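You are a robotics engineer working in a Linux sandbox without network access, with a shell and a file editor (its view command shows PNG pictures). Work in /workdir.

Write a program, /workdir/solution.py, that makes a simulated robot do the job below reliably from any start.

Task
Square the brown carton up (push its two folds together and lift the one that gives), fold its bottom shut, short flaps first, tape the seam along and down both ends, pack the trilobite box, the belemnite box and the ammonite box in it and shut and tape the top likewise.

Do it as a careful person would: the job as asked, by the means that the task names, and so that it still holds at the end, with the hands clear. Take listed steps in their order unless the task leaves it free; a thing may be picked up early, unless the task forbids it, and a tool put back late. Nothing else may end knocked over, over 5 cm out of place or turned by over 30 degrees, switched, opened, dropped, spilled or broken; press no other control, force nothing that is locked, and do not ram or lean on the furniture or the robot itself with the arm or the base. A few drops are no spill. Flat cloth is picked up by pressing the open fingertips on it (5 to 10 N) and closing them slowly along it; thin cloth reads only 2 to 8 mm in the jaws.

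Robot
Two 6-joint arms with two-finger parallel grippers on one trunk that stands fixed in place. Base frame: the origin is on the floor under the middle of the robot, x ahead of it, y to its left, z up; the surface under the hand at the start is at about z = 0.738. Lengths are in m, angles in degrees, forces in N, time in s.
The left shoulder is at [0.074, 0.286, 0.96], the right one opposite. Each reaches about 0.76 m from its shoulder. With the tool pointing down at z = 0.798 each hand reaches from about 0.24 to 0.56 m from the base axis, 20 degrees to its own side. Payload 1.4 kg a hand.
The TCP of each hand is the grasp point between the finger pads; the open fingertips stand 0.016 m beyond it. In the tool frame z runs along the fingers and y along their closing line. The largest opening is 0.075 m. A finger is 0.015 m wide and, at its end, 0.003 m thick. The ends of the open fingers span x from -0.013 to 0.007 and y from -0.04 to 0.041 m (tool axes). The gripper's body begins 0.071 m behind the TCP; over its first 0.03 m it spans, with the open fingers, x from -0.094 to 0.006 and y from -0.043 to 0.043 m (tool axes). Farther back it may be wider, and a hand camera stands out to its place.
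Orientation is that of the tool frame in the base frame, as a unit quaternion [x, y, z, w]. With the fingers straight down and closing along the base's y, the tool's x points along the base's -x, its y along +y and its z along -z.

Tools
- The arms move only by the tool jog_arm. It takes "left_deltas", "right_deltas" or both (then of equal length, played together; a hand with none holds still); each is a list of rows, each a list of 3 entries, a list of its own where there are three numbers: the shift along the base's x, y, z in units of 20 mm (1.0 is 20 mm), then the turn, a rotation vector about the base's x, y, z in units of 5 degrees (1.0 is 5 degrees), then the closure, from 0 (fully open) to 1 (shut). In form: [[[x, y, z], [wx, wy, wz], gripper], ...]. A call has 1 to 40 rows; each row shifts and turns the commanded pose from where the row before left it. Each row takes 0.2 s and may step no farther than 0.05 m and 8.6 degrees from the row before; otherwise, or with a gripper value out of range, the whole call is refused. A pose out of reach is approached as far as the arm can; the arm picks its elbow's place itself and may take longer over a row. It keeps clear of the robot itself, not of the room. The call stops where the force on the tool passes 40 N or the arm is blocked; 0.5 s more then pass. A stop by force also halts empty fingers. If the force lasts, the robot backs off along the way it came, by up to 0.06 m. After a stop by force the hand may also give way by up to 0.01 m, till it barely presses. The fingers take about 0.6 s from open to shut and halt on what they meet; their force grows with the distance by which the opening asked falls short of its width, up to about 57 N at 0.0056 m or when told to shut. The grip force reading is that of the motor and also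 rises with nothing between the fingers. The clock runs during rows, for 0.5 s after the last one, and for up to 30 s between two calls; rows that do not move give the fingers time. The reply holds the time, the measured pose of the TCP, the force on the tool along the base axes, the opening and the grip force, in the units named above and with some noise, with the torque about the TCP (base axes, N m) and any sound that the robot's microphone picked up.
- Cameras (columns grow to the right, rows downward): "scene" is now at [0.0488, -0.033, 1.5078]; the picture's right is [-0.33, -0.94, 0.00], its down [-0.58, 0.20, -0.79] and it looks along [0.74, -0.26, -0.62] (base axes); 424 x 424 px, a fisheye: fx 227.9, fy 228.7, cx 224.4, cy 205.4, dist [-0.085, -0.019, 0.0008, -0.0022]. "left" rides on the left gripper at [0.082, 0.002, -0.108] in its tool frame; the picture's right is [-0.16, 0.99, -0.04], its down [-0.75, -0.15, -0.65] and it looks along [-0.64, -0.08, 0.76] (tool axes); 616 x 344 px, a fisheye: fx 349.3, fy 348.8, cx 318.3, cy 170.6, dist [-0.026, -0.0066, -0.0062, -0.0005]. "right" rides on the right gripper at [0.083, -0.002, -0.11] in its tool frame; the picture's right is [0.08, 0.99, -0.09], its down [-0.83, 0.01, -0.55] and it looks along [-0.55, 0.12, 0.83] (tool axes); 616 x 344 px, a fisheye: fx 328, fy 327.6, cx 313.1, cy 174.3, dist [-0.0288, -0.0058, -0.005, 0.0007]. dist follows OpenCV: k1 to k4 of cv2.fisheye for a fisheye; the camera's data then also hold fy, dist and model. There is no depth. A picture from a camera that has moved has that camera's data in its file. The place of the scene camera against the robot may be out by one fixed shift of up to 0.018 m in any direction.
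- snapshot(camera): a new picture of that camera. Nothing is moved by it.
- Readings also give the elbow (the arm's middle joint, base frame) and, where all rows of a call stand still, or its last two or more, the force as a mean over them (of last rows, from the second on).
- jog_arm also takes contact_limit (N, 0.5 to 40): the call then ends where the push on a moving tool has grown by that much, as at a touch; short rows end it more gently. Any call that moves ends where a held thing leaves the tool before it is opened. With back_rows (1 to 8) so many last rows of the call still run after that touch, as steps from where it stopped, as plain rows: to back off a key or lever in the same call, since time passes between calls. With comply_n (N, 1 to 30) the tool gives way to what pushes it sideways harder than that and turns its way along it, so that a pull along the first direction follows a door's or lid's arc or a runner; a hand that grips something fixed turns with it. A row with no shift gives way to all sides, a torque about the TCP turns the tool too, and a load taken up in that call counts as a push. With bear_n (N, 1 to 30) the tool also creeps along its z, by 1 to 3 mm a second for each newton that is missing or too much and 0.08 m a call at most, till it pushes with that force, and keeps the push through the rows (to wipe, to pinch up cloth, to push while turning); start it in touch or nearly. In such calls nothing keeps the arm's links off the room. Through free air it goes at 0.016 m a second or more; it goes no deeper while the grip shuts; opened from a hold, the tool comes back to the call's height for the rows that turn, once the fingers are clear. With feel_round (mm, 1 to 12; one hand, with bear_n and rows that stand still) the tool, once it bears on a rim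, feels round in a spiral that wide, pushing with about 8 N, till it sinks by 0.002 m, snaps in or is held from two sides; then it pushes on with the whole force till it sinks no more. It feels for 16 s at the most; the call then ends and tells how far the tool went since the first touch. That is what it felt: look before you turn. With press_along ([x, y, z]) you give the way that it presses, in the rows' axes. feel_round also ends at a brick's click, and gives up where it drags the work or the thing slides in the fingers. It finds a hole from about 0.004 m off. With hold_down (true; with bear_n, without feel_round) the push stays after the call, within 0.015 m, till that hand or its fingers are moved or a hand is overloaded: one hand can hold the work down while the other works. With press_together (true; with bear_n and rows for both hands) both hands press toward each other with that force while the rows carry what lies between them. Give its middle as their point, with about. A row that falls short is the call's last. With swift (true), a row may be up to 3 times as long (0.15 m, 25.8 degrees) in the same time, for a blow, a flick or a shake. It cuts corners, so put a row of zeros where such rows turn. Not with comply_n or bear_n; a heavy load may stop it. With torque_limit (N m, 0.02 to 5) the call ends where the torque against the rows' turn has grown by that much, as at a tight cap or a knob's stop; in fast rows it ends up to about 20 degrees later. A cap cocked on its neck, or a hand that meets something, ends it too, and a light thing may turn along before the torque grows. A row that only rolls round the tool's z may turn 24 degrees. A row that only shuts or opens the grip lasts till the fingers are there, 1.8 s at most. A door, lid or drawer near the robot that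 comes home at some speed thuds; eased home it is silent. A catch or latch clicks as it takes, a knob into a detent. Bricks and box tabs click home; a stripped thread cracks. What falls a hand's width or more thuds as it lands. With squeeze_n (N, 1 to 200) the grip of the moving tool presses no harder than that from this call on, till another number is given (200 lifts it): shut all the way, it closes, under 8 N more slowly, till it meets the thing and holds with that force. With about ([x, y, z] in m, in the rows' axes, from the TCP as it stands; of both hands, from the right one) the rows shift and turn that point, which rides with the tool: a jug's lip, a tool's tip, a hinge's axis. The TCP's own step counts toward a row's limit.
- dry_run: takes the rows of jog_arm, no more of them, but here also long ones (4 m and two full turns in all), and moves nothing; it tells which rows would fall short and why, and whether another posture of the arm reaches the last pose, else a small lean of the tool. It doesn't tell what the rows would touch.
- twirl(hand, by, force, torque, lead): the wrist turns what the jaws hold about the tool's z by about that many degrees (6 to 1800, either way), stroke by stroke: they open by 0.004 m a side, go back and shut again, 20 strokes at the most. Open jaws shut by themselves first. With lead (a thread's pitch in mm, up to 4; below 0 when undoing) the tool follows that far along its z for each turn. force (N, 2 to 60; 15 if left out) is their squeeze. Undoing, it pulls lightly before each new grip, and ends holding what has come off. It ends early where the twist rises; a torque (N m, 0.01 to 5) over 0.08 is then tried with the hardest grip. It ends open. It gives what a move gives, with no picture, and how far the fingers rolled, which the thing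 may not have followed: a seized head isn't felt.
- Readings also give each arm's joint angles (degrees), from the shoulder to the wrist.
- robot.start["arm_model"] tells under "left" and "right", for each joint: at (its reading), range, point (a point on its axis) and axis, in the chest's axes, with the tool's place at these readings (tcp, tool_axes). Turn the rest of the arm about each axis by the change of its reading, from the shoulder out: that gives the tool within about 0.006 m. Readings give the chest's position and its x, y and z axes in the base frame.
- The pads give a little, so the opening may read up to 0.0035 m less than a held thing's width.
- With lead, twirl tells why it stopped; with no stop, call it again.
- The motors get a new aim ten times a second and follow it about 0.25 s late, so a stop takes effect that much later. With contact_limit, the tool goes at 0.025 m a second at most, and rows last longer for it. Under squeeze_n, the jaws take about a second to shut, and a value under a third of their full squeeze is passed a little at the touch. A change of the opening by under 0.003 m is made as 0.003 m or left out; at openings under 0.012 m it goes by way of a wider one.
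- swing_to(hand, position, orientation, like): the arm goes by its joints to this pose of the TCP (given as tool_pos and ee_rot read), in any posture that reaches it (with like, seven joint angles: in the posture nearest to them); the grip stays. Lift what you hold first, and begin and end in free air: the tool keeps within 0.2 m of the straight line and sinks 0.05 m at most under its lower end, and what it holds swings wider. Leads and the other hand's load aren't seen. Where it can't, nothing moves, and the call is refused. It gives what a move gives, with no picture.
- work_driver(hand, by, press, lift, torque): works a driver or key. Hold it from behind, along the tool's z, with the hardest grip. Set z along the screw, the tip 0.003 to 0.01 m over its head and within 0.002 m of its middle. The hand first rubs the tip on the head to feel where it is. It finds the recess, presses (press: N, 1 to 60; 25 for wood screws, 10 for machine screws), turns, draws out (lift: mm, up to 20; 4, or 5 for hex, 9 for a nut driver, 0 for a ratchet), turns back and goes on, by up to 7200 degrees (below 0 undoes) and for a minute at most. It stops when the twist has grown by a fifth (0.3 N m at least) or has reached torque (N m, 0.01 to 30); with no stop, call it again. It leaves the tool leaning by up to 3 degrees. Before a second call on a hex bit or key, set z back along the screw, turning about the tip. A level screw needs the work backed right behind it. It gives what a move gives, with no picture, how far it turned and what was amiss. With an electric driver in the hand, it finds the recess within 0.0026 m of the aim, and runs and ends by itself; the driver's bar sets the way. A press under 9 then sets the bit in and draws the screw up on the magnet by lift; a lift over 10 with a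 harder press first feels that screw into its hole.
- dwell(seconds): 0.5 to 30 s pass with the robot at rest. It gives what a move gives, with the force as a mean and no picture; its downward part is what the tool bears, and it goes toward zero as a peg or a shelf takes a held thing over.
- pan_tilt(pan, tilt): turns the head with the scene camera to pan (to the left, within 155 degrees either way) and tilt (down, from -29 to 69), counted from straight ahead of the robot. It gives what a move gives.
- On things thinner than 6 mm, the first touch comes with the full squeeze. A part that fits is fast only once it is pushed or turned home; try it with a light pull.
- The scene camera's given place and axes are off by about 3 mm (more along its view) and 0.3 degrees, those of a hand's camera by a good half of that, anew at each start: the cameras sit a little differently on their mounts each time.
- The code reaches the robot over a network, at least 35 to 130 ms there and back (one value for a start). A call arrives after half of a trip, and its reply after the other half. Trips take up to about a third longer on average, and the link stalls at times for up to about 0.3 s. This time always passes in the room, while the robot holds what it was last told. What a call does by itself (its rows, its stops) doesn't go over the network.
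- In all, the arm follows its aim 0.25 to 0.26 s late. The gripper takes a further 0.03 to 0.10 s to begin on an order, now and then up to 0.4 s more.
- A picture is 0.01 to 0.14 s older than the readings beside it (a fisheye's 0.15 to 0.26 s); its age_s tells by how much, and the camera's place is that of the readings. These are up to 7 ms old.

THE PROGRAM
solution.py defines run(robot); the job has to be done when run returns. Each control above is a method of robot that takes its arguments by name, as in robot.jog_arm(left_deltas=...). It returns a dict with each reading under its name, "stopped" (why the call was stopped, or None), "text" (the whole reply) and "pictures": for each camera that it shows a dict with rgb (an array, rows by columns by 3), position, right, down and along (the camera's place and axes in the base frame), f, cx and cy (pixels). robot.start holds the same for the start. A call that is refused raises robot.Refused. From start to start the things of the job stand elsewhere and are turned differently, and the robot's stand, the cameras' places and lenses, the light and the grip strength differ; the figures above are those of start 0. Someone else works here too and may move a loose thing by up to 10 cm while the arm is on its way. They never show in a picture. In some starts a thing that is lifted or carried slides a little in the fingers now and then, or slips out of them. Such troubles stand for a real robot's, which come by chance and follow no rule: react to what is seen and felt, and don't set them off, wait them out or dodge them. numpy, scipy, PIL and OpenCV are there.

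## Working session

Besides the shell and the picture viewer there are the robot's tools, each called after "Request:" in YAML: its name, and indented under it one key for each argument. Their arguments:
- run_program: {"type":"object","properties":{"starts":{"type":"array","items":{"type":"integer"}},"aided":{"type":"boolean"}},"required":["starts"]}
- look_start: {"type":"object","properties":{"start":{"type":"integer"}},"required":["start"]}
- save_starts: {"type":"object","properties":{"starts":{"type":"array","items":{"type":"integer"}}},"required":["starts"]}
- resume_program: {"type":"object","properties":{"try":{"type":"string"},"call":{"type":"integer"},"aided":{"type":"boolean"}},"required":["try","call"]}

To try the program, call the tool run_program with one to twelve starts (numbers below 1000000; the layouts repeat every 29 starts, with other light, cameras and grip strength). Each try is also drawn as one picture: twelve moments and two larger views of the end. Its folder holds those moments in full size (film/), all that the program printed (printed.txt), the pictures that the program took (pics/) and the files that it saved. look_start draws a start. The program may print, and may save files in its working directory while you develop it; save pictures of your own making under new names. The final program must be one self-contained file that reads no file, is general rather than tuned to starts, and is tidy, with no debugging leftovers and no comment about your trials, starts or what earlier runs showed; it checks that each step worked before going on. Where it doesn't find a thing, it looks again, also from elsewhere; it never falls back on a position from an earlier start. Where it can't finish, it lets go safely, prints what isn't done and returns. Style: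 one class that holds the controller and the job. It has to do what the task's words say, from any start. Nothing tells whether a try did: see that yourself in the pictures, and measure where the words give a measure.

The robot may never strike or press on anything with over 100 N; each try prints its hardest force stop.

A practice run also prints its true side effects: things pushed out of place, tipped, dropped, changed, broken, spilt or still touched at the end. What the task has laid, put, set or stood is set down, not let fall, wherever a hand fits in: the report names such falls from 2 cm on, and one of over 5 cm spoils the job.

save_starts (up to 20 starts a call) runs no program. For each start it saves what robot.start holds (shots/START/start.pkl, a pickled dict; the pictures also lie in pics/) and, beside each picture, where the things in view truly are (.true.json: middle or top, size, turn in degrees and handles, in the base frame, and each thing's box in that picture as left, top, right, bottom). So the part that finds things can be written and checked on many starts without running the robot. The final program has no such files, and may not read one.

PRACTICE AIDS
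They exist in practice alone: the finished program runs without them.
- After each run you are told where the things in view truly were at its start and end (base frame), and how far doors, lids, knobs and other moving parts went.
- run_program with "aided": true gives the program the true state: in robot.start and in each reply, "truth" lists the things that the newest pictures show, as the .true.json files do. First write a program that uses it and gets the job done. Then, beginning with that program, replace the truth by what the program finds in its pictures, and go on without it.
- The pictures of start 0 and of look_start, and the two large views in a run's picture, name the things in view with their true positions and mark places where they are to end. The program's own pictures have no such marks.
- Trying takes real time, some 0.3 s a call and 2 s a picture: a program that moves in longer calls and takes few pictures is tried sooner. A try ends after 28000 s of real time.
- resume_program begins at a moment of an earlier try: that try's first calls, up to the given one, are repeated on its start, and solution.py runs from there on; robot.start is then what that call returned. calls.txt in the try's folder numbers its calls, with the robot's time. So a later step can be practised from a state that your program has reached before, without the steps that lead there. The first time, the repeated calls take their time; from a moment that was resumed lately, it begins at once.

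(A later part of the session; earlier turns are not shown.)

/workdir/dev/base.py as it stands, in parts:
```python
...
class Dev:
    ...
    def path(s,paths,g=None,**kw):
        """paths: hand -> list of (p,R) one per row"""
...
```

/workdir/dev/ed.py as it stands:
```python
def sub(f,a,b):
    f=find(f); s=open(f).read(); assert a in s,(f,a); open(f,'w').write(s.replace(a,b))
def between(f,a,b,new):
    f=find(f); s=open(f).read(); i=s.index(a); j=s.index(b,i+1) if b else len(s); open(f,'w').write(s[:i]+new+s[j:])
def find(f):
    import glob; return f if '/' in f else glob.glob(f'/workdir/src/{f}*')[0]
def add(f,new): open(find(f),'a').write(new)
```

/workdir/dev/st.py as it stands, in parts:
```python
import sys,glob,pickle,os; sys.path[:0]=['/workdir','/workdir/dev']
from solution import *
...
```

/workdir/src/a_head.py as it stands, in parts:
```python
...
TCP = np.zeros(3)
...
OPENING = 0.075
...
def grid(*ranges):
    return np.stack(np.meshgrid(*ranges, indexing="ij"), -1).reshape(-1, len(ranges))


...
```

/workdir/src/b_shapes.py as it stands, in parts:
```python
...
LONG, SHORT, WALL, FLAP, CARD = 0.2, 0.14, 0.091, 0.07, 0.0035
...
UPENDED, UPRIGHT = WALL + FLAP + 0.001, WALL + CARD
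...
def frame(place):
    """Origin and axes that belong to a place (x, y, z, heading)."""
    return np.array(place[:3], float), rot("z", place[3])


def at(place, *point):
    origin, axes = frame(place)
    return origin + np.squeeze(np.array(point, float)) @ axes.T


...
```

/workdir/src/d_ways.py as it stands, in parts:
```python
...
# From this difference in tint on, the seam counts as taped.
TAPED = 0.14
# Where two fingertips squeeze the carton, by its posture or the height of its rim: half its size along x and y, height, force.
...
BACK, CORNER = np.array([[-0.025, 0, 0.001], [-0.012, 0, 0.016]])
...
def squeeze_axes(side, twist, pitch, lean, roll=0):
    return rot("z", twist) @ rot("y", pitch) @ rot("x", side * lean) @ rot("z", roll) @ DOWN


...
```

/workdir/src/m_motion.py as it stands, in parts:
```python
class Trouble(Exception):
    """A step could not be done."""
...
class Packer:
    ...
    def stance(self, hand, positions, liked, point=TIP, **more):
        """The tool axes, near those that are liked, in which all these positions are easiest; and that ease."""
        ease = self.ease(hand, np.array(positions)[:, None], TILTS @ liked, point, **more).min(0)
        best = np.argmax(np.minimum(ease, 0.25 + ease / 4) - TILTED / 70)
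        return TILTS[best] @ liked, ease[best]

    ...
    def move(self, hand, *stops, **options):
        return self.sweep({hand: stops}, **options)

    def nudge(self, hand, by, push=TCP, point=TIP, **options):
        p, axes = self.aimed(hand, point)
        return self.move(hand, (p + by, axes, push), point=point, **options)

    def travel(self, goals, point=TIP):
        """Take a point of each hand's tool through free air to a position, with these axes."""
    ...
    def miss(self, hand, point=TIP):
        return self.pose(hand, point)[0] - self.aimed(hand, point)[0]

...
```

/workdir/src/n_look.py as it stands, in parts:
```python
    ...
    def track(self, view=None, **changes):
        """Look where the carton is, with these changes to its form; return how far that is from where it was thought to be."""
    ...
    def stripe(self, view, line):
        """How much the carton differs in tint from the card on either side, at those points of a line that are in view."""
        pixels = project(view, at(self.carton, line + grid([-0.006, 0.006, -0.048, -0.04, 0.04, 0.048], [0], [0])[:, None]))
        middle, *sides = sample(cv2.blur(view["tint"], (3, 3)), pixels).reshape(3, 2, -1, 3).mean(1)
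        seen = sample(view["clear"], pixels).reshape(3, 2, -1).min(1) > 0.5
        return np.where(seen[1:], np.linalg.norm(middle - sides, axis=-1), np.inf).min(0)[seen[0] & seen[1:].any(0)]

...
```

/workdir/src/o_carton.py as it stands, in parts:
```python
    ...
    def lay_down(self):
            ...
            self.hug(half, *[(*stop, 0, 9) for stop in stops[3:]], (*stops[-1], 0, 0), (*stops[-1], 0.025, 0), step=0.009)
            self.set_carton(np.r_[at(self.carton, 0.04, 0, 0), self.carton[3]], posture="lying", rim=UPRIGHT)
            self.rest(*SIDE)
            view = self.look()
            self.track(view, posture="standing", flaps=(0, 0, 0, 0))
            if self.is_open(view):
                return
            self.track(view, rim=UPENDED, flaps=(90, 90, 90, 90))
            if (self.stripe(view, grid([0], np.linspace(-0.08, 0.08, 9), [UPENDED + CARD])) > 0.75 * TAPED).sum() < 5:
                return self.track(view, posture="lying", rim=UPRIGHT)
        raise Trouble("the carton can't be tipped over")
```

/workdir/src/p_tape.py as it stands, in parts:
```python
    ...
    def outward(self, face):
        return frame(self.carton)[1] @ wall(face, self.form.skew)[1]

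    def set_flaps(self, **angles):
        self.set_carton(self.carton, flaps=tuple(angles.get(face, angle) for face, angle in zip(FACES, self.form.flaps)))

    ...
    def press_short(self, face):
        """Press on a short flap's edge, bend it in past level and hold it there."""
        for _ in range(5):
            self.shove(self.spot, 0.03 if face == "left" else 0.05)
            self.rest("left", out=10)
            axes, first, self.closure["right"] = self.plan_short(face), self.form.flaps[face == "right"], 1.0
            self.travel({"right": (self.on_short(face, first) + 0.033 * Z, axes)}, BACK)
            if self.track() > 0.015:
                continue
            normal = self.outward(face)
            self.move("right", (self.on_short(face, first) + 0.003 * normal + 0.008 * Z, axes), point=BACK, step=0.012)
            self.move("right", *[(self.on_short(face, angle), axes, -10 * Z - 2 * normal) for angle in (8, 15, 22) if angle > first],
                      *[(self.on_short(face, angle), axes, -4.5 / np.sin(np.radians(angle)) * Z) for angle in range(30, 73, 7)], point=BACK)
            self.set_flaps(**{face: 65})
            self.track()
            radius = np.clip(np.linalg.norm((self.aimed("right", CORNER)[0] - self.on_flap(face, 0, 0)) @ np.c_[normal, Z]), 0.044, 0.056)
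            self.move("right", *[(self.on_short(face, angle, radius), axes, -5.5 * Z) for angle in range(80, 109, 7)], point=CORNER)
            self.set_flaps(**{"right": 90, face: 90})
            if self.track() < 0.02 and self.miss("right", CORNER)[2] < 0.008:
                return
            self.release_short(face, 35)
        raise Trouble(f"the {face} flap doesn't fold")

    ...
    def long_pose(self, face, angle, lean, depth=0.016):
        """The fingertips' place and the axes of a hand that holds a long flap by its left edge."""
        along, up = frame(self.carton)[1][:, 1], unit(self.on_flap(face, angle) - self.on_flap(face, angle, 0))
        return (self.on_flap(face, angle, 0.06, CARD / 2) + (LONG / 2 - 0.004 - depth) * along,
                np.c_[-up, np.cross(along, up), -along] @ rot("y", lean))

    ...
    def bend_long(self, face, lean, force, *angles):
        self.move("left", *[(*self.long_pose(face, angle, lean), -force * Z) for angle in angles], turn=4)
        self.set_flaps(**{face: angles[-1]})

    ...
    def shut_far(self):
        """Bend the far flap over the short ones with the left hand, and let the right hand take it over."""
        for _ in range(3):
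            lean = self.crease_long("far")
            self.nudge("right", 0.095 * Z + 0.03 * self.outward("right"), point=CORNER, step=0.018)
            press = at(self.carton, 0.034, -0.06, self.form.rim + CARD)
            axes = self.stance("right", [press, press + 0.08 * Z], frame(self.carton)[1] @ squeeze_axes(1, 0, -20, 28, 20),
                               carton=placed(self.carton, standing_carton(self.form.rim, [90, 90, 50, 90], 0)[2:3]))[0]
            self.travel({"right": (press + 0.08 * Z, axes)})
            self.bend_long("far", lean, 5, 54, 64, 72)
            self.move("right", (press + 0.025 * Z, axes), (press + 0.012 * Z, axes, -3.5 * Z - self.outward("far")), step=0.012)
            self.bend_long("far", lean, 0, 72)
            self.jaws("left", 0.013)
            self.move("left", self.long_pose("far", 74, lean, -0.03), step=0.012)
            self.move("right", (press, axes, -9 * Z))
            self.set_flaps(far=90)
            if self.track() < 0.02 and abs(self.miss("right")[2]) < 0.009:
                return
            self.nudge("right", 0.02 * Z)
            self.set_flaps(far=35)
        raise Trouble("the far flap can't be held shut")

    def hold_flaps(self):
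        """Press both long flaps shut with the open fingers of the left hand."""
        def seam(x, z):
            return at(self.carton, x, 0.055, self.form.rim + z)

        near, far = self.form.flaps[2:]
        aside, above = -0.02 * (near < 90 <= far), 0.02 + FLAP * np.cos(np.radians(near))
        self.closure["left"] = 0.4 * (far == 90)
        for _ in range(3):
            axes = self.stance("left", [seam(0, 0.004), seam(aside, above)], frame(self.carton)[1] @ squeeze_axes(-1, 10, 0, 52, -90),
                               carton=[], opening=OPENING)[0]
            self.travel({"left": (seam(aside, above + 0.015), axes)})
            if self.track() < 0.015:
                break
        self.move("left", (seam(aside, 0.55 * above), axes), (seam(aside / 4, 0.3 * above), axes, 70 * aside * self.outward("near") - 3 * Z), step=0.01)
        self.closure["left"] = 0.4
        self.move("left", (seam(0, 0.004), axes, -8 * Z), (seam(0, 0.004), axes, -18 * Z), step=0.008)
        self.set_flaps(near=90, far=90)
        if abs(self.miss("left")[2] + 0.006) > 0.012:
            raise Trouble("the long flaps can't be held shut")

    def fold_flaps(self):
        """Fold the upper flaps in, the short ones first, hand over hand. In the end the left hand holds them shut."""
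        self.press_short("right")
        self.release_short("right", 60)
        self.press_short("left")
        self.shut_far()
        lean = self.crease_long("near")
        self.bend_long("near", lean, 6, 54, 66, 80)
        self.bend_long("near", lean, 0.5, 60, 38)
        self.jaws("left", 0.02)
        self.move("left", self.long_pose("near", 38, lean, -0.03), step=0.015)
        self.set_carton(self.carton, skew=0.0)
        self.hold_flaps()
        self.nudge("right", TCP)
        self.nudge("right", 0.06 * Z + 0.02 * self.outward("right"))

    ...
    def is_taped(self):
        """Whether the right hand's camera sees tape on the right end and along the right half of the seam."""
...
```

```bash
cd /workdir && cat > /tmp/e.py <<'EOF'
import sys; sys.path.insert(0,'/workdir/dev')
from ed import *
sub('d_','TAPED = 0.14','TAPED = 0.24')
sub('o_','''            if (self.stripe(view, grid([0], np.linspace(-0.08, 0.08, 9), [UPENDED + CARD])) > 0.75 * TAPED).sum() < 5:
''','''            stripe = self.stripe(view, grid([0], np.linspace(-0.08, 0.08, 9), [UPENDED + CARD]))
            if (stripe > 0.4 * TAPED).sum() < 5 or not self.is_taped():
''')
between('p_','''        for _ in range(3):
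            axes = self.stance("left", [seam(0, 0.004)''','''    def fold_flaps''','''        for force in (18, 18, 15, 15, 12):
            axes = self.stance("left", [seam(0, 0.004), seam(aside, above)], frame(self.carton)[1] @ squeeze_axes(-1, 10, 0, 52, -90),
                               carton=[], opening=OPENING)[0]
            self.closure["left"] = 0.4 * (far == 90)
            self.travel({"left": (seam(aside, above + 0.015), axes)})
            if self.track() > 0.015:
                continue
            self.move("left", (seam(aside, 0.55 * above), axes),
                      (seam(aside / 4, 0.3 * above), axes, 70 * aside * self.outward("near") - 3 * Z), step=0.01)
            self.closure["left"] = 0.4
            pressed = self.move("left", (seam(0, 0.004), axes, -8 * Z), (seam(0, 0.004), axes, -force * Z), step=0.008)
            if pressed and abs(self.miss("left")[2] + 0.006) < 0.012:
                return self.set_flaps(near=90, far=90)
            self.move("left", (seam(0, above), axes))
        raise Trouble("the long flaps can't be held shut")

''')
sub('p_','''        self.closure["left"] = 0.4 * (far == 90)
        for force''','''        for force''')
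EOF
python3 /tmp/e.py; dev/re; sed -i "s/out.append('tape%d\/%.2f'%(len(v),min(v+\[9\])))/out+=['tape%d\/%.2f'%(len(v),sorted(v+[9,9])[1])]*(len(v)<14 or sorted(v)[1]<.33)/; s/norm=dict(/norm=dict(**{'6is_openF':1},/; s/or int(m\[1\])>25 or/or int(m[1])>25 and step!='6' or step!='6' and/" dev/sum; W=150 dev/lr 091_start2042 98 140 'settle|#|travel<rest' | cut -c1-130 | head -50;  W=150 dev/lr 091_start2042 401 470 'settle|#|travel<rest|seen|flank|hug' | cut -c1-130 | head -40
```

```text
99 t195 travel<flank l [357,-179,867] e[-4,2,-2] | r [576,-324,867] e[-3,1,-2] 
 seen [472,-253] 57 moved 3 sk-10 q0.93 err[10,1]1
101 t198 hug l [385,-193,835] e[-1,4,4] F[4,-5,-2] | r [561,-311,829] e[1,-2,-2] F[-4,2,0] C=[466,-257,862,56,90] lw=78
102 t201 hug l [442,-133,868] e[5,-2,4] | r [484,-390,860] e[1,-1,-4] C=[458,-258,862,6,90] lw=89
 seen [464,-256] 6 moved 8 q0.97 err[7,3]0
! plan_short z[0.16,-0.54,-0.83]x[0.1,-0.83,0.56] 
105 t211 travel<press_short r [479,-384,999] e[-1,1,-5] 
 seen [463,-255] 6 moved 1 q0.97 err[5,3]-0
107 t212 press_short r [472,-361,975] e[-2,0,-4] 
108 t216 press_short r [463,-289,919] e[-4,1,-8] F[-1,1,-3] rbf=73
 seen [461,-255] 8 moved 3 q0.96 err[2,3]2
110 t217 press_short r [463,-304,877] e[-5,-1,-11] F[-1,2,-3] rbf=114
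 seen [461,-255] 8 moved 0 q0.95 err[2,3]2
112 t220 release_short r [473,-320,1007] e[2,-1,1] C=[462,-264,862,7,90] rbf=59 lw=88
 seen [466,-259] 6 moved 7 q0.97 err[5,5]-1
! plan_short z[-0.05,0.56,-0.83]x[-0.07,0.83,0.56] 
115 t228 travel<press_short r [444,-133,1000] e[-1,-2,-4] 
 seen [465,-260] 7 moved 1 q0.96 err[4,4]-0
117 t229 press_short r [443,-156,976] e[-2,-1,-4] 
118 t232 press_short r [447,-229,925] e[-3,-2,-2] F[1,1,-5] lbf=67 rbf=63
 seen [466,-260] 8 moved 1 q0.96 err[3,4]1
120 t234 press_short r [444,-214,885] e[-4,1,-3] F[1,0,-5] C=[462,-265,862,7,90] lbf=109 rbf=96 lw=87
 seen [465,-261] 7 moved 1 q0.96 err[3,4]0
! plan_long 10 
122 t239 travel<crease_long l [516,-130,961] e[-4,0,-4] w41 lbf=111 rbf=98
 seen [466,-261] 7 moved 1 q0.96 err[3,4]0
124 t240 crease_long<shut_far l [525,-177,970] e[-2,-1,5] w41 
125 t243 jaws<crease_long l [525,-176,967] e[-2,0,2] w3 C=[463,-266,862,7,90] bbf=0
126 t246 bend_long<crease_long l [482,-180,949] e[-5,1,-1] F[2,-3,-9] w3 C=[464,-266,862,7,90] lbf=112 bbf=41 rbf=99
127 t248 shut_far r [451,-245,983] e[0,-1,0] C=[468,-266,862,8,90] lbf=83 bbf=42 rbf=88
128 t253 travel<shut_far r [506,-317,985] e[-1,-1,-4] bbf=43
129 t255 bend_long<shut_far l [466,-182,923] e[-3,1,-2] F[2,-3,-6] w3 C=[468,-265,862,7,90] lbf=88 bbf=73 rbf=89
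130 t257 shut_far r [516,-320,920] e[9,-4,0] F[-3,0,-3] bbf=75
131 t258 bend_long<shut_far l [466,-184,927] e[-3,0,2] w3 C=[467,-266,862,7,90] bbf=74
132 t259 jaws<shut_far l [468,-185,931] e[-1,-2,6] w13 C=[462,-266,862,7,90] bbf=72
133 t261 shut_far l [462,-137,915] e[-1,1,-8] w12 C=[432,-246,862,-7,90] lbf=83 bbf=39 rbf=88 lw=88
134 t262 shut_far r [484,-325,866] e[-23,-9,-42] F[-1,-1,2] C=[408,-242,862,-15,90]
 seen [416,-241] -15 moved 62 q0.96 err[8,1]0
136 t263 shut_far r [507,-319,927] e[1,-3,-1] 
! plan_long 7 
137 t266 travel<crease_long l [486,-130,956] e[3,3,1] w42 
 seen [410,-239] -16 moved 7 q0.97 err[1,3]-0
139 t267 crease_long<shut_far l [463,-176,956] e[-3,0,1] w42 
140 t270 jaws<crease_long l [465,-177,957] e[-1,-1,2] w3 C=[410,-242,862,-16,90] lbf=82 bbf=36
! plan_short z[0.21,-0.53,-0.82]x[0.01,-0.84,0.55] 
403 t749 travel<press_short r [486,-388,935] e[0,1,-2] 
405 t751 press_short r [481,-365,911] e[-3,1,-1] 
406 t754 press_short r [464,-292,852] e[-7,3,-6] F[1,0,-5] ltf=72
408 t756 press_short r [465,-309,811] e[-8,0,-10] F[0,1,-3] ltf=111
410 t758 release_short r [478,-324,940] e[2,-1,2] C=[462,-266,793,-170,90] ltf=57 tri=[463,-327,772,-170,0] bel=[431,-204,772,12,0
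! plan_short z[-0.05,0.56,-0.83]x[-0.22,0.8,0.56] 
413 t766 travel<press_short r [431,-137,935] e[-2,-1,-1] 
415 t767 press_short r [434,-159,913] e[-2,0,1] 
416 t770 press_short r [447,-227,865] e[-3,3,6] F[1,1,-7] ltf=58 rtf=58 bel=[431,-205,772,12,0]
418 t772 press_short r [441,-209,831] e[-8,8,11] F[2,0,-8] C=[462,-278,793,-168,90] ltf=83 rtf=83 tri=[465,-339,772,-169,0] bel=[4
420 t774 release_short<press_short r [449,-209,943] e[3,5,4] C=[466,-286,793,-168,90] ltf=56 rtf=42 tri=[469,-347,772,-169,0] bel=
! plan_short z[-0.05,0.56,-0.83]x[-0.22,0.8,0.56] 
423 t777 travel<press_short r [444,-192,930] e[-2,4,4] 
425 t778 press_short r [449,-216,904] e[-1,3,3] 
426 t780 press_short r [446,-244,855] e[-10,6,-3] F[1,-1,-3] C=[468,-288,793,-168,90] ltf=61 rtf=66 tri=[470,-348,772,-169,0] bel=
428 t782 press_short r [446,-232,831] e[-8,4,10] F[2,1,-8] C=[474,-302,793,-169,90] ltf=77 rtf=84 tri=[476,-363,772,-169,0] bel=[4
430 t785 release_short<press_short r [461,-234,940] e[3,4,1] C=[482,-312,793,-169,90] ltf=56 rtf=44 tri=[484,-372,772,-169,0] bel=
! plan_short z[-0.02,0.56,-0.83]x[-0.18,0.81,0.56] 
438 t801 travel<press_short r [434,-167,922] e[-5,2,-4] 
440 t803 press_short r [439,-190,900] e[-2,0,-1] 
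441 t805 press_short r [436,-214,857] e[-10,7,-2] F[1,-2,-4] ltf=61 rtf=64 amm=[441,-258,769,8,0]
443 t807 press_short r [434,-203,830] e[-10,5,9] F[2,1,-8] C=[460,-274,793,-172,90] ltf=80 rtf=88 tri=[458,-335,772,-172,0] bel=[4
445 t809 release_short<press_short r [448,-203,943] e[2,5,4] C=[467,-284,793,-173,90] ltf=56 rtf=47 tri=[465,-344,772,-173,0] bel=
! plan_short z[-0.01,0.56,-0.83]x[-0.17,0.81,0.56] 
448 t812 travel<press_short r [449,-188,930] e[-1,4,4] 
450 t813 press_short r [452,-211,904] e[-2,4,3] 
451 t815 press_short r [448,-240,855] e[-10,6,-3] F[1,-1,-3] ltf=61 rtf=65 tri=[465,-345,772,-173,0] bel=[439,-221,772,9,0] amm=[4
453 t817 press_short r [446,-228,829] e[-9,5,8] F[2,1,-8] C=[470,-300,793,-172,90] ltf=79 rtf=89 tri=[468,-360,772,-173,0] bel=[44
455 t820 release_short<press_short r [461,-230,942] e[3,4,3] C=[478,-310,793,-173,90] ltf=56 rtf=49 tri=[475,-370,772,-173,0] bel=
! plan_short z[-0.02,0.56,-0.83]x[-0.18,0.81,0.56] 
463 t836 travel<press_short r [440,-169,927] e[-2,3,1] 
465 t838 press_short r [440,-192,903] e[-3,2,2] 
466 t840 press_short r [438,-222,853] e[-9,3,-6] F[1,-1,-3] C=[458,-268,793,-171,90] ltf=63 rtf=67 tri=[457,-328,772,-172,0] bel=[
468 t842 press_short r [435,-207,829] e[-9,5,7] F[2,1,-8] C=[458,-279,793,-171,90] ltf=80 rtf=92 tri=[458,-340,772,-172,0] bel=[42
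! plan_long 13 
470 t847 travel<crease_long l [508,-140,893] e[-5,0,-5] w41 ltf=81 rtf=96
```

```bash
cd /workdir && cat > /tmp/e.py <<'EOF'
import sys; sys.path.insert(0,'/workdir/dev')
from ed import *
sub('p_','''            self.set_flaps(**{"right": 90, face: 90})
            if self.track() < 0.02 and self.miss("right", CORNER)[2] < 0.008:''','''            if self.miss("right", CORNER)[2] > 0.004:
                self.nudge("right", TCP, -9 * Z, CORNER)
            self.set_flaps(**{"right": 90, face: 90})
            if self.track() < 0.025 and self.miss("right", CORNER)[2] < 0.01:''')
sub('p_','press = at(self.carton, 0.034, -0.06','press = at(self.carton, 0.026, -0.06')
sub('p_','''self.bend_long("far", lean, 5, 54, 64, 72)''','''self.bend_long("far", lean, 5, 54, 66, 80, 74)''')
sub('p_','''(press + 0.012 * Z, axes, -3.5 * Z - self.outward("far"))''','''(press + 0.012 * Z, axes, -5 * Z)''')
sub('p_','''self.bend_long("far", lean, 0, 72)''','''self.bend_long("far", lean, 0, 74)''')
sub('p_','''self.long_pose("far", 74, lean, -0.03)''','''self.long_pose("far", 76, lean, -0.03)''')
EOF
python3 /tmp/e.py; dev/re
```

```text
(no output)
```

Request:
run_program:
  starts: [2030,2035,2049,2050,2031,2051]
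  aided: true

```text
start 2030: the program ran to its end; ended at 1173 s after 664 calls; force stops 1, the hardest at 40 N; side effects: none; picture: runs/093_start2030/film.png
truly, at the start (base frame, m): brown carton middle [0.427, -0.273, 0.74], turned -99.0 degrees; trilobite box middle [0.584, 0.052, 0.765], turned -33.0 degrees; brown carton inside top [0.387, -0.267, 0.811], turned -99.0 degrees; belemnite box middle [0.483, -0.1, 0.765], turned -117.0 degrees; ammonite box middle [0.539, -0.035, 0.765], turned 148.0 degrees; brown carton left bottom flap middle [0.355, -0.231, 0.746], turned to 0.0 degrees (shut 90.0, open 0.0); brown carton front bottom flap middle [0.346, -0.26, 0.74], turned to 0.0 degrees (shut 90.0, open 0.0); brown carton left wall middle [0.431, -0.243, 0.746], turned to 2.0 degrees (shut 90.0, open 0.0); brown carton back bottom flap middle [0.325, -0.399, 0.748], turned to 0.0 degrees (shut 90.0, open 0.0); brown carton left top flap middle [0.508, -0.255, 0.746], turned to 0.0 degrees (shut 90.0, open 0.0); brown carton back wall middle [0.405, -0.411, 0.748], turned to 178.0 degrees (shut 90.0, open 0.0); brown carton front top flap middle [0.507, -0.285, 0.74], turned to 0.0 degrees (shut 90.0, open 0.0); brown carton right bottom flap middle [0.324, -0.429, 0.742], turned to -0.0 degrees (shut 90.0, open 0.0); brown carton back top flap middle [0.486, -0.423, 0.748], turned to 0.0 degrees (shut 90.0, open 0.0); loan board middle [0.533, -0.029, 0.744], turned 153.0 degrees
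truly, at the end (base frame, m): brown carton middle [0.421, -0.402, 0.785], turned 137.0 degrees; trilobite box middle [0.502, -0.4, 0.764], turned 46.0 degrees; belemnite box middle [0.41, -0.312, 0.764], turned -134.0 degrees; ammonite box middle [0.457, -0.357, 0.76], turned -133.0 degrees; brown carton left top flap middle [0.516, -0.393, 0.827], turned to 90.0 degrees (shut 90.0, open 0.0); brown carton left wall middle [0.543, -0.417, 0.785], turned to 87.5 degrees (shut 90.0, open 0.0); brown carton right wall middle [0.394, -0.278, 0.785], turned to 87.5 degrees (shut 90.0, open 0.0); brown carton right top flap middle [0.421, -0.301, 0.827], turned to 90.0 degrees (shut 90.0, open 0.0); brown carton right bottom flap middle [0.421, -0.301, 0.743], turned to 89.7 degrees (shut 90.0, open 0.0); brown carton front top flap middle [0.446, -0.376, 0.831], turned to 90.3 degrees (shut 90.0, open 0.0); brown carton back top flap middle [0.491, -0.319, 0.831], turned to 90.3 degrees (shut 90.0, open 0.0); brown carton back wall middle [0.515, -0.293, 0.785], turned to 92.5 degrees (shut 90.0, open 0.0); brown carton front bottom flap middle [0.446, -0.376, 0.74], turned to 90.0 degrees (shut 90.0, open 0.0); red tape gun middle [0.461, -0.624, 0.767], turned 20.0 degrees; carton leaflet middle [0.804, -0.303, 0.87], turned -101.0 degrees; loan board middle [0.533, -0.029, 0.744], turned 153.0 degrees
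truly, parts that move: brown carton left bottom flap turns from 90 (shut) to 0 (open) degrees: 0 at the start, -0.2 to 108.1 on the way, 89.7 at the end; brown carton front bottom flap turns from 90 (shut) to 0 (open) degrees: 0 at the start, -0.1 to 90.3 on the way, 90 at the end; brown carton left wall turns from 90 (shut) to 0 (open) degrees: 2 at the start, 2 to 135 on the way, 87.5 at the end; brown carton back bottom flap turns from 90 (shut) to 0 (open) degrees: 0 at the start, -11.6 to 90.4 on the way, 90 at the end; brown carton left top flap turns from 90 (shut) to 0 (open) degrees: 0 at the start, -0.7 to 108.6 on the way, 90 at the end; brown carton back wall turns from 90 (shut) to 0 (open) degrees: 178 at the start, 45 to 178 on the way, 92.5 at the end; brown carton front top flap turns from 90 (shut) to 0 (open) degrees: 0 at the start, -6.2 to 90.4 on the way, 90.3 at the end; brown carton right bottom flap turns from 90 (shut) to 0 (open) degrees: -0 at the start, -0 to 110.8 on the way, 89.7 at the end

start 2035: the program ran to its end; ended at 1258 s after 686 calls; force stops 0; side effects: none; picture: runs/093_start2035/film.png
truly, at the start (base frame, m): brown carton middle [0.332, -0.206, 0.745], turned -66.0 degrees; trilobite box middle [0.439, 0.026, 0.77], turned -91.0 degrees; brown carton inside top [0.296, -0.222, 0.817], turned -66.0 degrees; belemnite box middle [0.358, 0.02, 0.77], turned 78.0 degrees; ammonite box middle [0.263, 0.024, 0.77], turned -103.0 degrees; loan board middle [0.35, 0.023, 0.75], turned -97.0 degrees; brown carton left bottom flap middle [0.249, -0.211, 0.751], turned to 0.0 degrees (shut 90.0, open 0.0); brown carton front bottom flap middle [0.258, -0.24, 0.745], turned to 0.0 degrees (shut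 90.0, open 0.0); brown carton left wall middle [0.319, -0.179, 0.751], turned to 2.0 degrees (shut 90.0, open 0.0); brown carton back bottom flap middle [0.316, -0.367, 0.754], turned to 0.0 degrees (shut 90.0, open 0.0); brown carton left top flap middle [0.39, -0.146, 0.751], turned to 0.0 degrees (shut 90.0, open 0.0); brown carton back wall middle [0.39, -0.333, 0.754], turned to 178.0 degrees (shut 90.0, open 0.0); brown carton front top flap middle [0.406, -0.172, 0.745], turned to 0.0 degrees (shut 90.0, open 0.0); brown carton back top flap middle [0.464, -0.3, 0.754], turned to 0.0 degrees (shut 90.0, open 0.0); carton leaflet middle [0.653, -0.329, 0.876], turned -87.0 degrees; red tape gun middle [0.294, -0.609, 0.772], turned 6.0 degrees
truly, at the end (base frame, m): brown carton middle [0.476, -0.228, 0.791], turned -80.0 degrees; trilobite box middle [0.412, -0.179, 0.768], turned 14.0 degrees; brown carton inside top [0.405, -0.241, 0.751], turned -80.0 degrees; belemnite box middle [0.436, -0.303, 0.768], turned -173.0 degrees; ammonite box middle [0.427, -0.24, 0.765], turned 11.0 degrees; brown carton left top flap middle [0.396, -0.178, 0.832], turned to 90.0 degrees (shut 90.0, open 0.0); red tape gun middle [0.296, -0.608, 0.772], turned 7.0 degrees; brown carton front top flap middle [0.441, -0.234, 0.836], turned to 90.3 degrees (shut 90.0, open 0.0); brown carton back top flap middle [0.371, -0.253, 0.836], turned to 90.3 degrees (shut 90.0, open 0.0); brown carton left wall middle [0.389, -0.143, 0.791], turned to 87.3 degrees (shut 90.0, open 0.0); brown carton right top flap middle [0.416, -0.309, 0.832], turned to 90.0 degrees (shut 90.0, open 0.0); brown carton back wall middle [0.336, -0.259, 0.791], turned to 92.7 degrees (shut 90.0,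 open 0.0); brown carton left bottom flap middle [0.396, -0.178, 0.749], turned to 89.7 degrees (shut 90.0, open 0.0); brown carton front bottom flap middle [0.441, -0.234, 0.745], turned to 90.0 degrees (shut 90.0, open 0.0); brown carton back bottom flap middle [0.371, -0.253, 0.745], turned to 90.0 degrees (shut 90.0, open 0.0); brown carton right wall middle [0.423, -0.344, 0.791], turned to 87.3 degrees (shut 90.0, open 0.0)
truly, parts that move: brown carton left bottom flap turns from 90 (shut) to 0 (open) degrees: 0 at the start, 0 to 108 on the way, 89.7 at the end; brown carton front bottom flap turns from 90 (shut) to 0 (open) degrees: 0 at the start, 0 to 90.4 on the way, 90 at the end; brown carton left wall turns from 90 (shut) to 0 (open) degrees: 2 at the start, 2 to 135 on the way, 87.3 at the end; brown carton back bottom flap turns from 90 (shut) to 0 (open) degrees: 0 at the start, -5.8 to 90.4 on the way, 90 at the end; brown carton left top flap turns from 90 (shut) to 0 (open) degrees: 0 at the start, 0 to 110.7 on the way, 90 at the end; brown carton back wall turns from 90 (shut) to 0 (open) degrees: 178 at the start, 45 to 178 on the way, 92.7 at the end; brown carton front top flap turns from 90 (shut) to 0 (open) degrees: 0 at the start, -2.6 to 90.4 on the way, 90.3 at the end; brown carton back top flap turns from 90 (shut) to 0 (open) degrees: 0 at the start, -6.3 to 90.4 on the way, 90.3 at the end

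start 2049: the program ran to its end; ended at 895 s after 474 calls; force stops 0; side effects: none; picture: runs/093_start2049/film.png
truly, at the start (base frame, m): brown carton middle [0.356, -0.187, 0.747], turned -85.0 degrees; trilobite box middle [0.32, 0.047, 0.772], turned 100.0 degrees; brown carton inside top [0.316, -0.19, 0.819], turned -85.0 degrees; belemnite box middle [0.244, 0.003, 0.772], turned -57.0 degrees; ammonite box middle [0.406, 0.095, 0.772], turned -65.0 degrees; loan board middle [0.32, 0.047, 0.751], turned 120.0 degrees; brown carton front bottom flap middle [0.275, -0.194, 0.747], turned to 0.0 degrees (shut 90.0, open 0.0); brown carton left bottom flap middle [0.276, -0.164, 0.754], turned to 0.0 degrees (shut 90.0, open 0.0); brown carton left wall middle [0.353, -0.157, 0.754], turned to 2.0 degrees (shut 90.0, open 0.0); brown carton back bottom flap middle [0.287, -0.333, 0.756], turned to 0.0 degrees (shut 90.0, open 0.0); brown carton back wall middle [0.368, -0.326, 0.756], turned to 178.0 degrees (shut 90.0, open 0.0); brown carton front top flap middle [0.437, -0.18, 0.747], turned to 0.0 degrees (shut 90.0, open 0.0); brown carton left top flap middle [0.43, -0.15, 0.754], turned to 0.0 degrees (shut 90.0, open 0.0); brown carton back top flap middle [0.449, -0.319, 0.756], turned to 0.0 degrees (shut 90.0, open 0.0); red tape gun middle [0.333, -0.55, 0.774], turned 15.0 degrees; carton leaflet middle [0.671, -0.286, 0.878], turned -82.0 degrees
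truly, at the end (base frame, m): ammonite box middle [0.444, -0.238, 0.767], turned -171.0 degrees; red tape gun middle [0.334, -0.55, 0.774], turned 15.0 degrees; brown carton front top flap middle [0.458, -0.231, 0.838], turned to 90.3 degrees (shut 90.0, open 0.0); brown carton back top flap middle [0.387, -0.248, 0.838], turned to 90.3 degrees (shut 90.0, open 0.0); brown carton left wall middle [0.406, -0.139, 0.793], turned to 87.8 degrees (shut 90.0, open 0.0); brown carton right top flap middle [0.432, -0.305, 0.835], turned to 90.0 degrees (shut 90.0, open 0.0); brown carton back wall middle [0.352, -0.253, 0.793], turned to 92.2 degrees (shut 90.0, open 0.0); brown carton right wall middle [0.439, -0.34, 0.793], turned to 87.8 degrees (shut 90.0, open 0.0); loan board middle [0.32, 0.047, 0.751], turned 120.0 degrees; carton leaflet middle [0.671, -0.286, 0.878], turned -82.0 degrees; polishing cloth middle [0.434, -0.846, 0.773], its own corners [[0.419, -0.83, 0.746], [0.45, -0.939, 0.754], [0.461, -0.788, 0.798], [0.464, -0.73, 0.746]], 19% lying open
truly, parts that move: brown carton front bottom flap turns from 90 (shut) to 0 (open) degrees: 0 at the start, -1.2 to 90.4 on the way, 90 at the end; brown carton left bottom flap turns from 90 (shut) to 0 (open) degrees: 0 at the start, 0 to 111.3 on the way, 89.7 at the end; brown carton left wall turns from 90 (shut) to 0 (open) degrees: 2 at the start, 2 to 135 on the way, 87.8 at the end; brown carton back bottom flap turns from 90 (shut) to 0 (open) degrees: 0 at the start, -5.5 to 90.4 on the way, 90 at the end; brown carton back wall turns from 90 (shut) to 0 (open) degrees: 178 at the start, 45 to 178 on the way, 92.2 at the end; brown carton front top flap turns from 90 (shut) to 0 (open) degrees: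 0 at the start, -3.2 to 90.4 on the way, 90.3 at the end; brown carton left top flap turns from 90 (shut) to 0 (open) degrees: 0 at the start, 0 to 110.6 on the way, 90 at the end; brown carton back top flap turns from 90 (shut) to 0 (open) degrees: 0 at the start, -7.6 to 90.4 on the way, 90.3 at the end

start 2050: the program ran to its end; ended at 759 s after 417 calls; force stops 0; side effects: loan ammonite is still touched; picture: runs/093_start2050/film.png
truly, at the start (base frame, m): brown carton middle [0.386, -0.104, 0.735], turned -110.0 degrees; trilobite box middle [0.505, 0.149, 0.76], turned 149.0 degrees; brown carton inside top [0.348, -0.091, 0.807], turned -110.0 degrees; belemnite box middle [0.593, 0.187, 0.76], turned -56.0 degrees; ammonite box middle [0.415, 0.118, 0.76], turned -57.0 degrees; brown carton left wall middle [0.396, -0.076, 0.741], turned to 2.0 degrees (shut 90.0, open 0.0); brown carton back wall middle [0.339, -0.236, 0.744], turned to 178.0 degrees (shut 90.0, open 0.0); brown carton front bottom flap middle [0.309, -0.077, 0.735], turned to 0.0 degrees (shut 90.0, open 0.0); brown carton left bottom flap middle [0.323, -0.05, 0.741], turned to 0.0 degrees (shut 90.0, open 0.0); brown carton front top flap middle [0.462, -0.132, 0.735], turned to 0.0 degrees (shut 90.0, open 0.0); brown carton back bottom flap middle [0.262, -0.209, 0.744], turned to 0.0 degrees (shut 90.0, open 0.0); brown carton left top flap middle [0.469, -0.102, 0.741], turned to 0.0 degrees (shut 90.0, open 0.0); brown carton back top flap middle [0.415, -0.264, 0.744], turned to 0.0 degrees (shut 90.0, open 0.0); loan board middle [0.505, 0.149, 0.739], turned 108.0 degrees; red tape gun middle [0.456, -0.521, 0.762], turned 9.0 degrees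; carton leaflet middle [0.769, -0.259, 0.866], turned -82.0 degrees
truly, at the end (base frame, m): brown carton middle [0.386, -0.214, 0.781], turned 118.0 degrees; trilobite box middle [0.432, -0.16, 0.765], turned -150.0 degrees; brown carton inside top [0.449, -0.181, 0.741], turned 118.0 degrees; belemnite box middle [0.4, -0.121, 0.759], turned 30.0 degrees; ammonite box middle [0.439, -0.182, 0.937], turned -152.0 degrees; brown carton front top flap middle [0.385, -0.214, 0.862], turned to -1.1 degrees (shut 90.0, open 0.0); brown carton back top flap middle [0.511, -0.144, 0.862], turned to 0.3 degrees (shut 90.0, open 0.0); brown carton right top flap middle [0.401, -0.089, 0.858], turned to 1.1 degrees (shut 90.0, open 0.0); brown carton left top flap middle [0.496, -0.269, 0.858], turned to -0.1 degrees (shut 90.0, open 0.0); brown carton back wall middle [0.511, -0.143, 0.781], turned to 91.9 degrees (shut 90.0, open 0.0); brown carton left wall middle [0.496, -0.269, 0.781], turned to 88.1 degrees (shut 90.0, open 0.0); brown carton right wall middle [0.401, -0.089, 0.781], turned to 88.1 degrees (shut 90.0, open 0.0); brown carton front bottom flap middle [0.417, -0.198, 0.735], turned to 90.1 degrees (shut 90.0, open 0.0); brown carton left bottom flap middle [0.478, -0.238, 0.739], turned to 89.7 degrees (shut 90.0, open 0.0); brown carton right bottom flap middle [0.418, -0.12, 0.739], turned to 89.7 degrees (shut 90.0, open 0.0); brown carton back bottom flap middle [0.479, -0.16, 0.735], turned to 90.1 degrees (shut 90.0, open 0.0)
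truly, parts that move: brown carton left wall turns from 90 (shut) to 0 (open) degrees: 2 at the start, 2 to 135 on the way, 88.1 at the end; brown carton back wall turns from 90 (shut) to 0 (open) degrees: 178 at the start, 45 to 178 on the way, 91.9 at the end; brown carton front bottom flap turns from 90 (shut) to 0 (open) degrees: 0 at the start, 0 to 90.4 on the way, 90.1 at the end; brown carton left bottom flap turns from 90 (shut) to 0 (open) degrees: 0 at the start, 0 to 110.6 on the way, 89.7 at the end; brown carton front top flap turns from 90 (shut) to 0 (open) degrees: 0 at the start, -2.7 to 2.4 on the way, -1.1 at the end; brown carton back bottom flap turns from 90 (shut) to 0 (open) degrees: 0 at the start, -4.8 to 90.4 on the way, 90.1 at the end; brown carton left top flap turns from 90 (shut) to 0 (open) degrees: 0 at the start, -0.1 to 0 on the way, -0.1 at the end; brown carton back top flap turns from 90 (shut) to 0 (open) degrees: 0 at the start, -7.8 to 3.6 on the way, 0.3 at the end

start 2031: the program ran to its end; ended at 1187 s after 632 calls; force stops 0; side effects: none; picture: runs/093_start2031/film.png
truly, at the start (base frame, m): brown carton middle [0.326, 0.002, 0.735], turned -89.0 degrees; trilobite box middle [0.413, 0.177, 0.759], turned 69.0 degrees; brown carton inside top [0.287, 0.001, 0.806], turned -89.0 degrees; belemnite box middle [0.506, 0.15, 0.759], turned 80.0 degrees; ammonite box middle [0.336, 0.209, 0.759], turned -120.0 degrees; brown carton left bottom flap middle [0.248, 0.03, 0.741], turned to 0.0 degrees (shut 90.0, open 0.0); brown carton front bottom flap middle [0.245, 0.0, 0.735], turned to 0.0 degrees (shut 90.0, open 0.0); brown carton left wall middle [0.325, 0.032, 0.741], turned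 to 2.0 degrees (shut 90.0, open 0.0); brown carton back bottom flap middle [0.249, -0.14, 0.743], turned to 0.0 degrees (shut 90.0, open 0.0); brown carton back wall middle [0.33, -0.138, 0.743], turned to 178.0 degrees (shut 90.0, open 0.0); brown carton left top flap middle [0.403, 0.034, 0.741], turned to 0.0 degrees (shut 90.0, open 0.0); brown carton front top flap middle [0.408, 0.004, 0.735], turned to 0.0 degrees (shut 90.0, open 0.0); loan board middle [0.421, 0.18, 0.738], turned -106.0 degrees; brown carton back top flap middle [0.411, -0.136, 0.743], turned to 0.0 degrees (shut 90.0, open 0.0); carton leaflet middle [0.691, -0.106, 0.865], turned -87.0 degrees
truly, at the end (base frame, m): brown carton middle [0.521, -0.182, 0.78], turned -82.0 degrees; ammonite box middle [0.475, -0.197, 0.754], turned 9.0 degrees; brown carton front top flap middle [0.486, -0.187, 0.826], turned to 90.3 degrees (shut 90.0, open 0.0); brown carton back top flap middle [0.415, -0.204, 0.826], turned to 90.3 degrees (shut 90.0, open 0.0); red tape gun middle [0.402, -0.422, 0.762], turned -9.0 degrees; brown carton left wall middle [0.436, -0.095, 0.78], turned to 87.2 degrees (shut 90.0, open 0.0); brown carton back wall middle [0.38, -0.209, 0.78], turned to 92.8 degrees (shut 90.0, open 0.0); brown carton right top flap middle [0.459, -0.261, 0.822], turned to 90.0 degrees (shut 90.0, open 0.0); brown carton right wall middle [0.465, -0.296, 0.78], turned to 87.2 degrees (shut 90.0, open 0.0); brown carton back bottom flap middle [0.415, -0.204, 0.735], turned to 90.0 degrees (shut 90.0, open 0.0); brown carton right bottom flap middle [0.459, -0.261, 0.738], turned to 89.7 degrees (shut 90.0, open 0.0); carton leaflet middle [0.692, -0.106, 0.865], turned -87.0 degrees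; polishing cloth middle [0.555, -0.673, 0.756], its own corners [[0.54, -0.656, 0.734], [0.585, -0.76, 0.74], [0.58, -0.609, 0.769], [0.557, -0.561, 0.734]], 18% lying open; loan board middle [0.421, 0.18, 0.738], turned -106.0 degrees
truly, parts that move: brown carton left bottom flap turns from 90 (shut) to 0 (open) degrees: 0 at the start, 0 to 115.8 on the way, 89.7 at the end; brown carton front bottom flap turns from 90 (shut) to 0 (open) degrees: 0 at the start, 0 to 90.4 on the way, 90 at the end; brown carton left wall turns from 90 (shut) to 0 (open) degrees: 2 at the start, 2 to 135 on the way, 87.2 at the end; brown carton back bottom flap turns from 90 (shut) to 0 (open) degrees: 0 at the start, -5.3 to 90.4 on the way, 90 at the end; brown carton back wall turns from 90 (shut) to 0 (open) degrees: 178 at the start, 45 to 178 on the way, 92.8 at the end; brown carton left top flap turns from 90 (shut) to 0 (open) degrees: 0 at the start, 0 to 112 on the way, 90 at the end; brown carton front top flap turns from 90 (shut) to 0 (open) degrees: 0 at the start, -2.7 to 90.4 on the way, 90.3 at the end; brown carton back top flap turns from 90 (shut) to 0 (open) degrees: 0 at the start, -4.1 to 90.4 on the way, 90.3 at the end

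start 2051: the program ran to its end; ended at 929 s after 505 calls; force stops 0; side effects: none; picture: runs/093_start2051/film.png
truly, at the start (base frame, m): brown carton middle [0.41, -0.29, 0.751], turned -88.0 degrees; trilobite box middle [0.61, -0.058, 0.775], turned -110.0 degrees; brown carton inside top [0.371, -0.291, 0.823], turned -88.0 degrees; belemnite box middle [0.546, 0.08, 0.775], turned 1.0 degrees; ammonite box middle [0.577, 0.014, 0.775], turned -153.0 degrees; brown carton left bottom flap middle [0.332, -0.263, 0.757], turned to 0.0 degrees (shut 90.0, open 0.0); brown carton front bottom flap middle [0.329, -0.293, 0.751], turned to 0.0 degrees (shut 90.0, open 0.0); brown carton left wall middle [0.409, -0.26, 0.757], turned to 2.0 degrees (shut 90.0, open 0.0); brown carton back bottom flap middle [0.334, -0.433, 0.76], turned to 0.0 degrees (shut 90.0, open 0.0); brown carton back wall middle [0.415, -0.43, 0.76], turned to 178.0 degrees (shut 90.0, open 0.0); brown carton left top flap middle [0.487, -0.257, 0.757], turned to 0.0 degrees (shut 90.0, open 0.0); brown carton front top flap middle [0.492, -0.287, 0.751], turned to 0.0 degrees (shut 90.0, open 0.0); brown carton back top flap middle [0.496, -0.427, 0.76], turned to 0.0 degrees (shut 90.0, open 0.0); red tape gun middle [0.441, -0.618, 0.778], turned 3.0 degrees
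truly, at the end (base frame, m): brown carton middle [0.529, -0.198, 0.797], turned -84.0 degrees; belemnite box middle [0.487, -0.274, 0.773], turned -174.0 degrees; ammonite box middle [0.475, -0.211, 0.77], turned 8.0 degrees; red tape gun middle [0.439, -0.621, 0.778], turned 2.0 degrees; brown carton front top flap middle [0.494, -0.202, 0.842], turned to 90.3 degrees (shut 90.0, open 0.0); brown carton back top flap middle [0.423, -0.214, 0.842], turned to 90.3 degrees (shut 90.0, open 0.0); brown carton left wall middle [0.447, -0.107, 0.797], turned to 87.9 degrees (shut 90.0, open 0.0); brown carton back wall middle [0.387, -0.218, 0.797], turned to 92.1 degrees (shut 90.0, open 0.0); brown carton right top flap middle [0.464, -0.274, 0.838], turned to 90.0 degrees (shut 90.0, open 0.0); brown carton back bottom flap middle [0.423, -0.214, 0.751], turned to 90.0 degrees (shut 90.0, open 0.0); brown carton right wall middle [0.469, -0.309, 0.797], turned to 87.9 degrees (shut 90.0, open 0.0); brown carton right bottom flap middle [0.464, -0.274, 0.755], turned to 89.7 degrees (shut 90.0, open 0.0); loan board middle [0.577, 0.014, 0.756], turned 28.0 degrees; polishing cloth middle [0.517, -0.922, 0.777], its own corners [[0.503, -0.906, 0.75], [0.529, -1.016, 0.757], [0.546, -0.865, 0.802], [0.55, -0.807, 0.75]], 19% lying open; carton leaflet middle [0.788, -0.335, 0.882], turned -88.0 degrees
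truly, parts that move: brown carton left bottom flap turns from 90 (shut) to 0 (open) degrees: 0 at the start, 0 to 110.7 on the way, 89.7 at the end; brown carton front bottom flap turns from 90 (shut) to 0 (open) degrees: 0 at the start, 0 to 90.4 on the way, 90 at the end; brown carton left wall turns from 90 (shut) to 0 (open) degrees: 2 at the start, 2 to 135 on the way, 87.9 at the end; brown carton back bottom flap turns from 90 (shut) to 0 (open) degrees: 0 at the start, -5.4 to 90.4 on the way, 90 at the end; brown carton back wall turns from 90 (shut) to 0 (open) degrees: 178 at the start, 45 to 178 on the way, 92.1 at the end; brown carton left top flap turns from 90 (shut) to 0 (open) degrees: 0 at the start, 0 to 109.8 on the way, 90 at the end; brown carton front top flap turns from 90 (shut) to 0 (open) degrees: 0 at the start, -3.6 to 90.4 on the way, 90.3 at the end; brown carton back top flap turns from 90 (shut) to 0 (open) degrees: 0 at the start, -7 to 90.4 on the way, 90.3 at the end
```

```bash
cd /workdir && dev/sum 093
```

```text
093_start2030 L0 t1172 [30 171 183 236 372 381 393 452 472 512 560] err [ 7. -1.] flanks=22 2priseF=6 5lay_stripF=1 strips=6 picks=12 12lay_stripF=1 priser:gun-9
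    118:settle<prise STOP  row 3 (right hand): the force on the tool passed its limit at 40; 173:seen mv5 q0.95 err[14,-3]-1; tape17/0.15; 421:jaws<pick_up STOP  row 4 (right hand): the held thing left the tool; the commanded ; tape17/0.03; tape17/0.02; 663:hug<shove reach; TROUBLE the carton is out of reach
093_start2031 L1 t1185 [30 71 83 131 311 323 335 373 444 483 531 615 DONE] err [-3.  2.] flanks=9 strips=7 picks=15
    tape17/0.05; 200:seen mv27 q0.93 err[3,0]-1; 207:hug<shove reach; 207:seen mv47 q0.91 err[8,0]-3; tape17/0.05; tape17/0.03; tape17/0.05; 385:take_box<pack STOP  row 9 (left hand): the held thing left the tool; the commanded p
093_start2035 L5 t1256 [30 71 83 131 378 387 399 422 445 470 519 669 DONE] err [ 0. -3.] flanks=9 strips=6 picks=9 12lay_stripF=1
    tape17/0.03; 169:take_gun<lay_strip STOP  row 24 (right hand): the held thing left the tool; the commanded; 169:thud; tape17/0.06; 262:seen mv32 q0.97 err[5,-7]0; 286:take_gun<lay_strip STOP  row 30 (right hand): the held thing left the tool; the commanded; 286:thud; 336:jaws<let_go reach; tape17/0.02; 497:bend_long<shut_far reach; 526:jaws<pick_up STOP  row 4 (right hand): the held thing left the tool; the commanded ; ...; tape17/0.03; 681:jaws<let_go reach
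093_start2049 L19 t893 [30 70 82 130 218 227 239 261 283 323 371 458 DONE] err [0. 0.] flanks=9 picks=10
    168:seen mv26 q0.97 err[5,-3]1; 408:seen mv8 q0.53 err[4,1]2
093_start2050 L20 t759 [30 71 83 131 217 226 238 277 336] err [1. 2.] flanks=6 shorts=2 longs=2 strips=2 picks=15
    169:seen mv62 q0.80 err[9,-1]0; 174:seen mv13 q0.73 err[14,-3]-3; tape17/0.26; 290:travel<put_down STOP  row 5 (left hand): the held thing left the tool; the commanded p; 372:thud; TROUBLE the ammonite box doesn't go into the carton
093_start2051 L21 t927 [30 71 83 131 216 225 237 276 316 354 403 488 DONE] err [2. 5.] flanks=9 picks=12
    157:jaws<let_go reach; 168:seen mv32 q0.95 err[10,3]-0; 480:jaws<let_go reach
```

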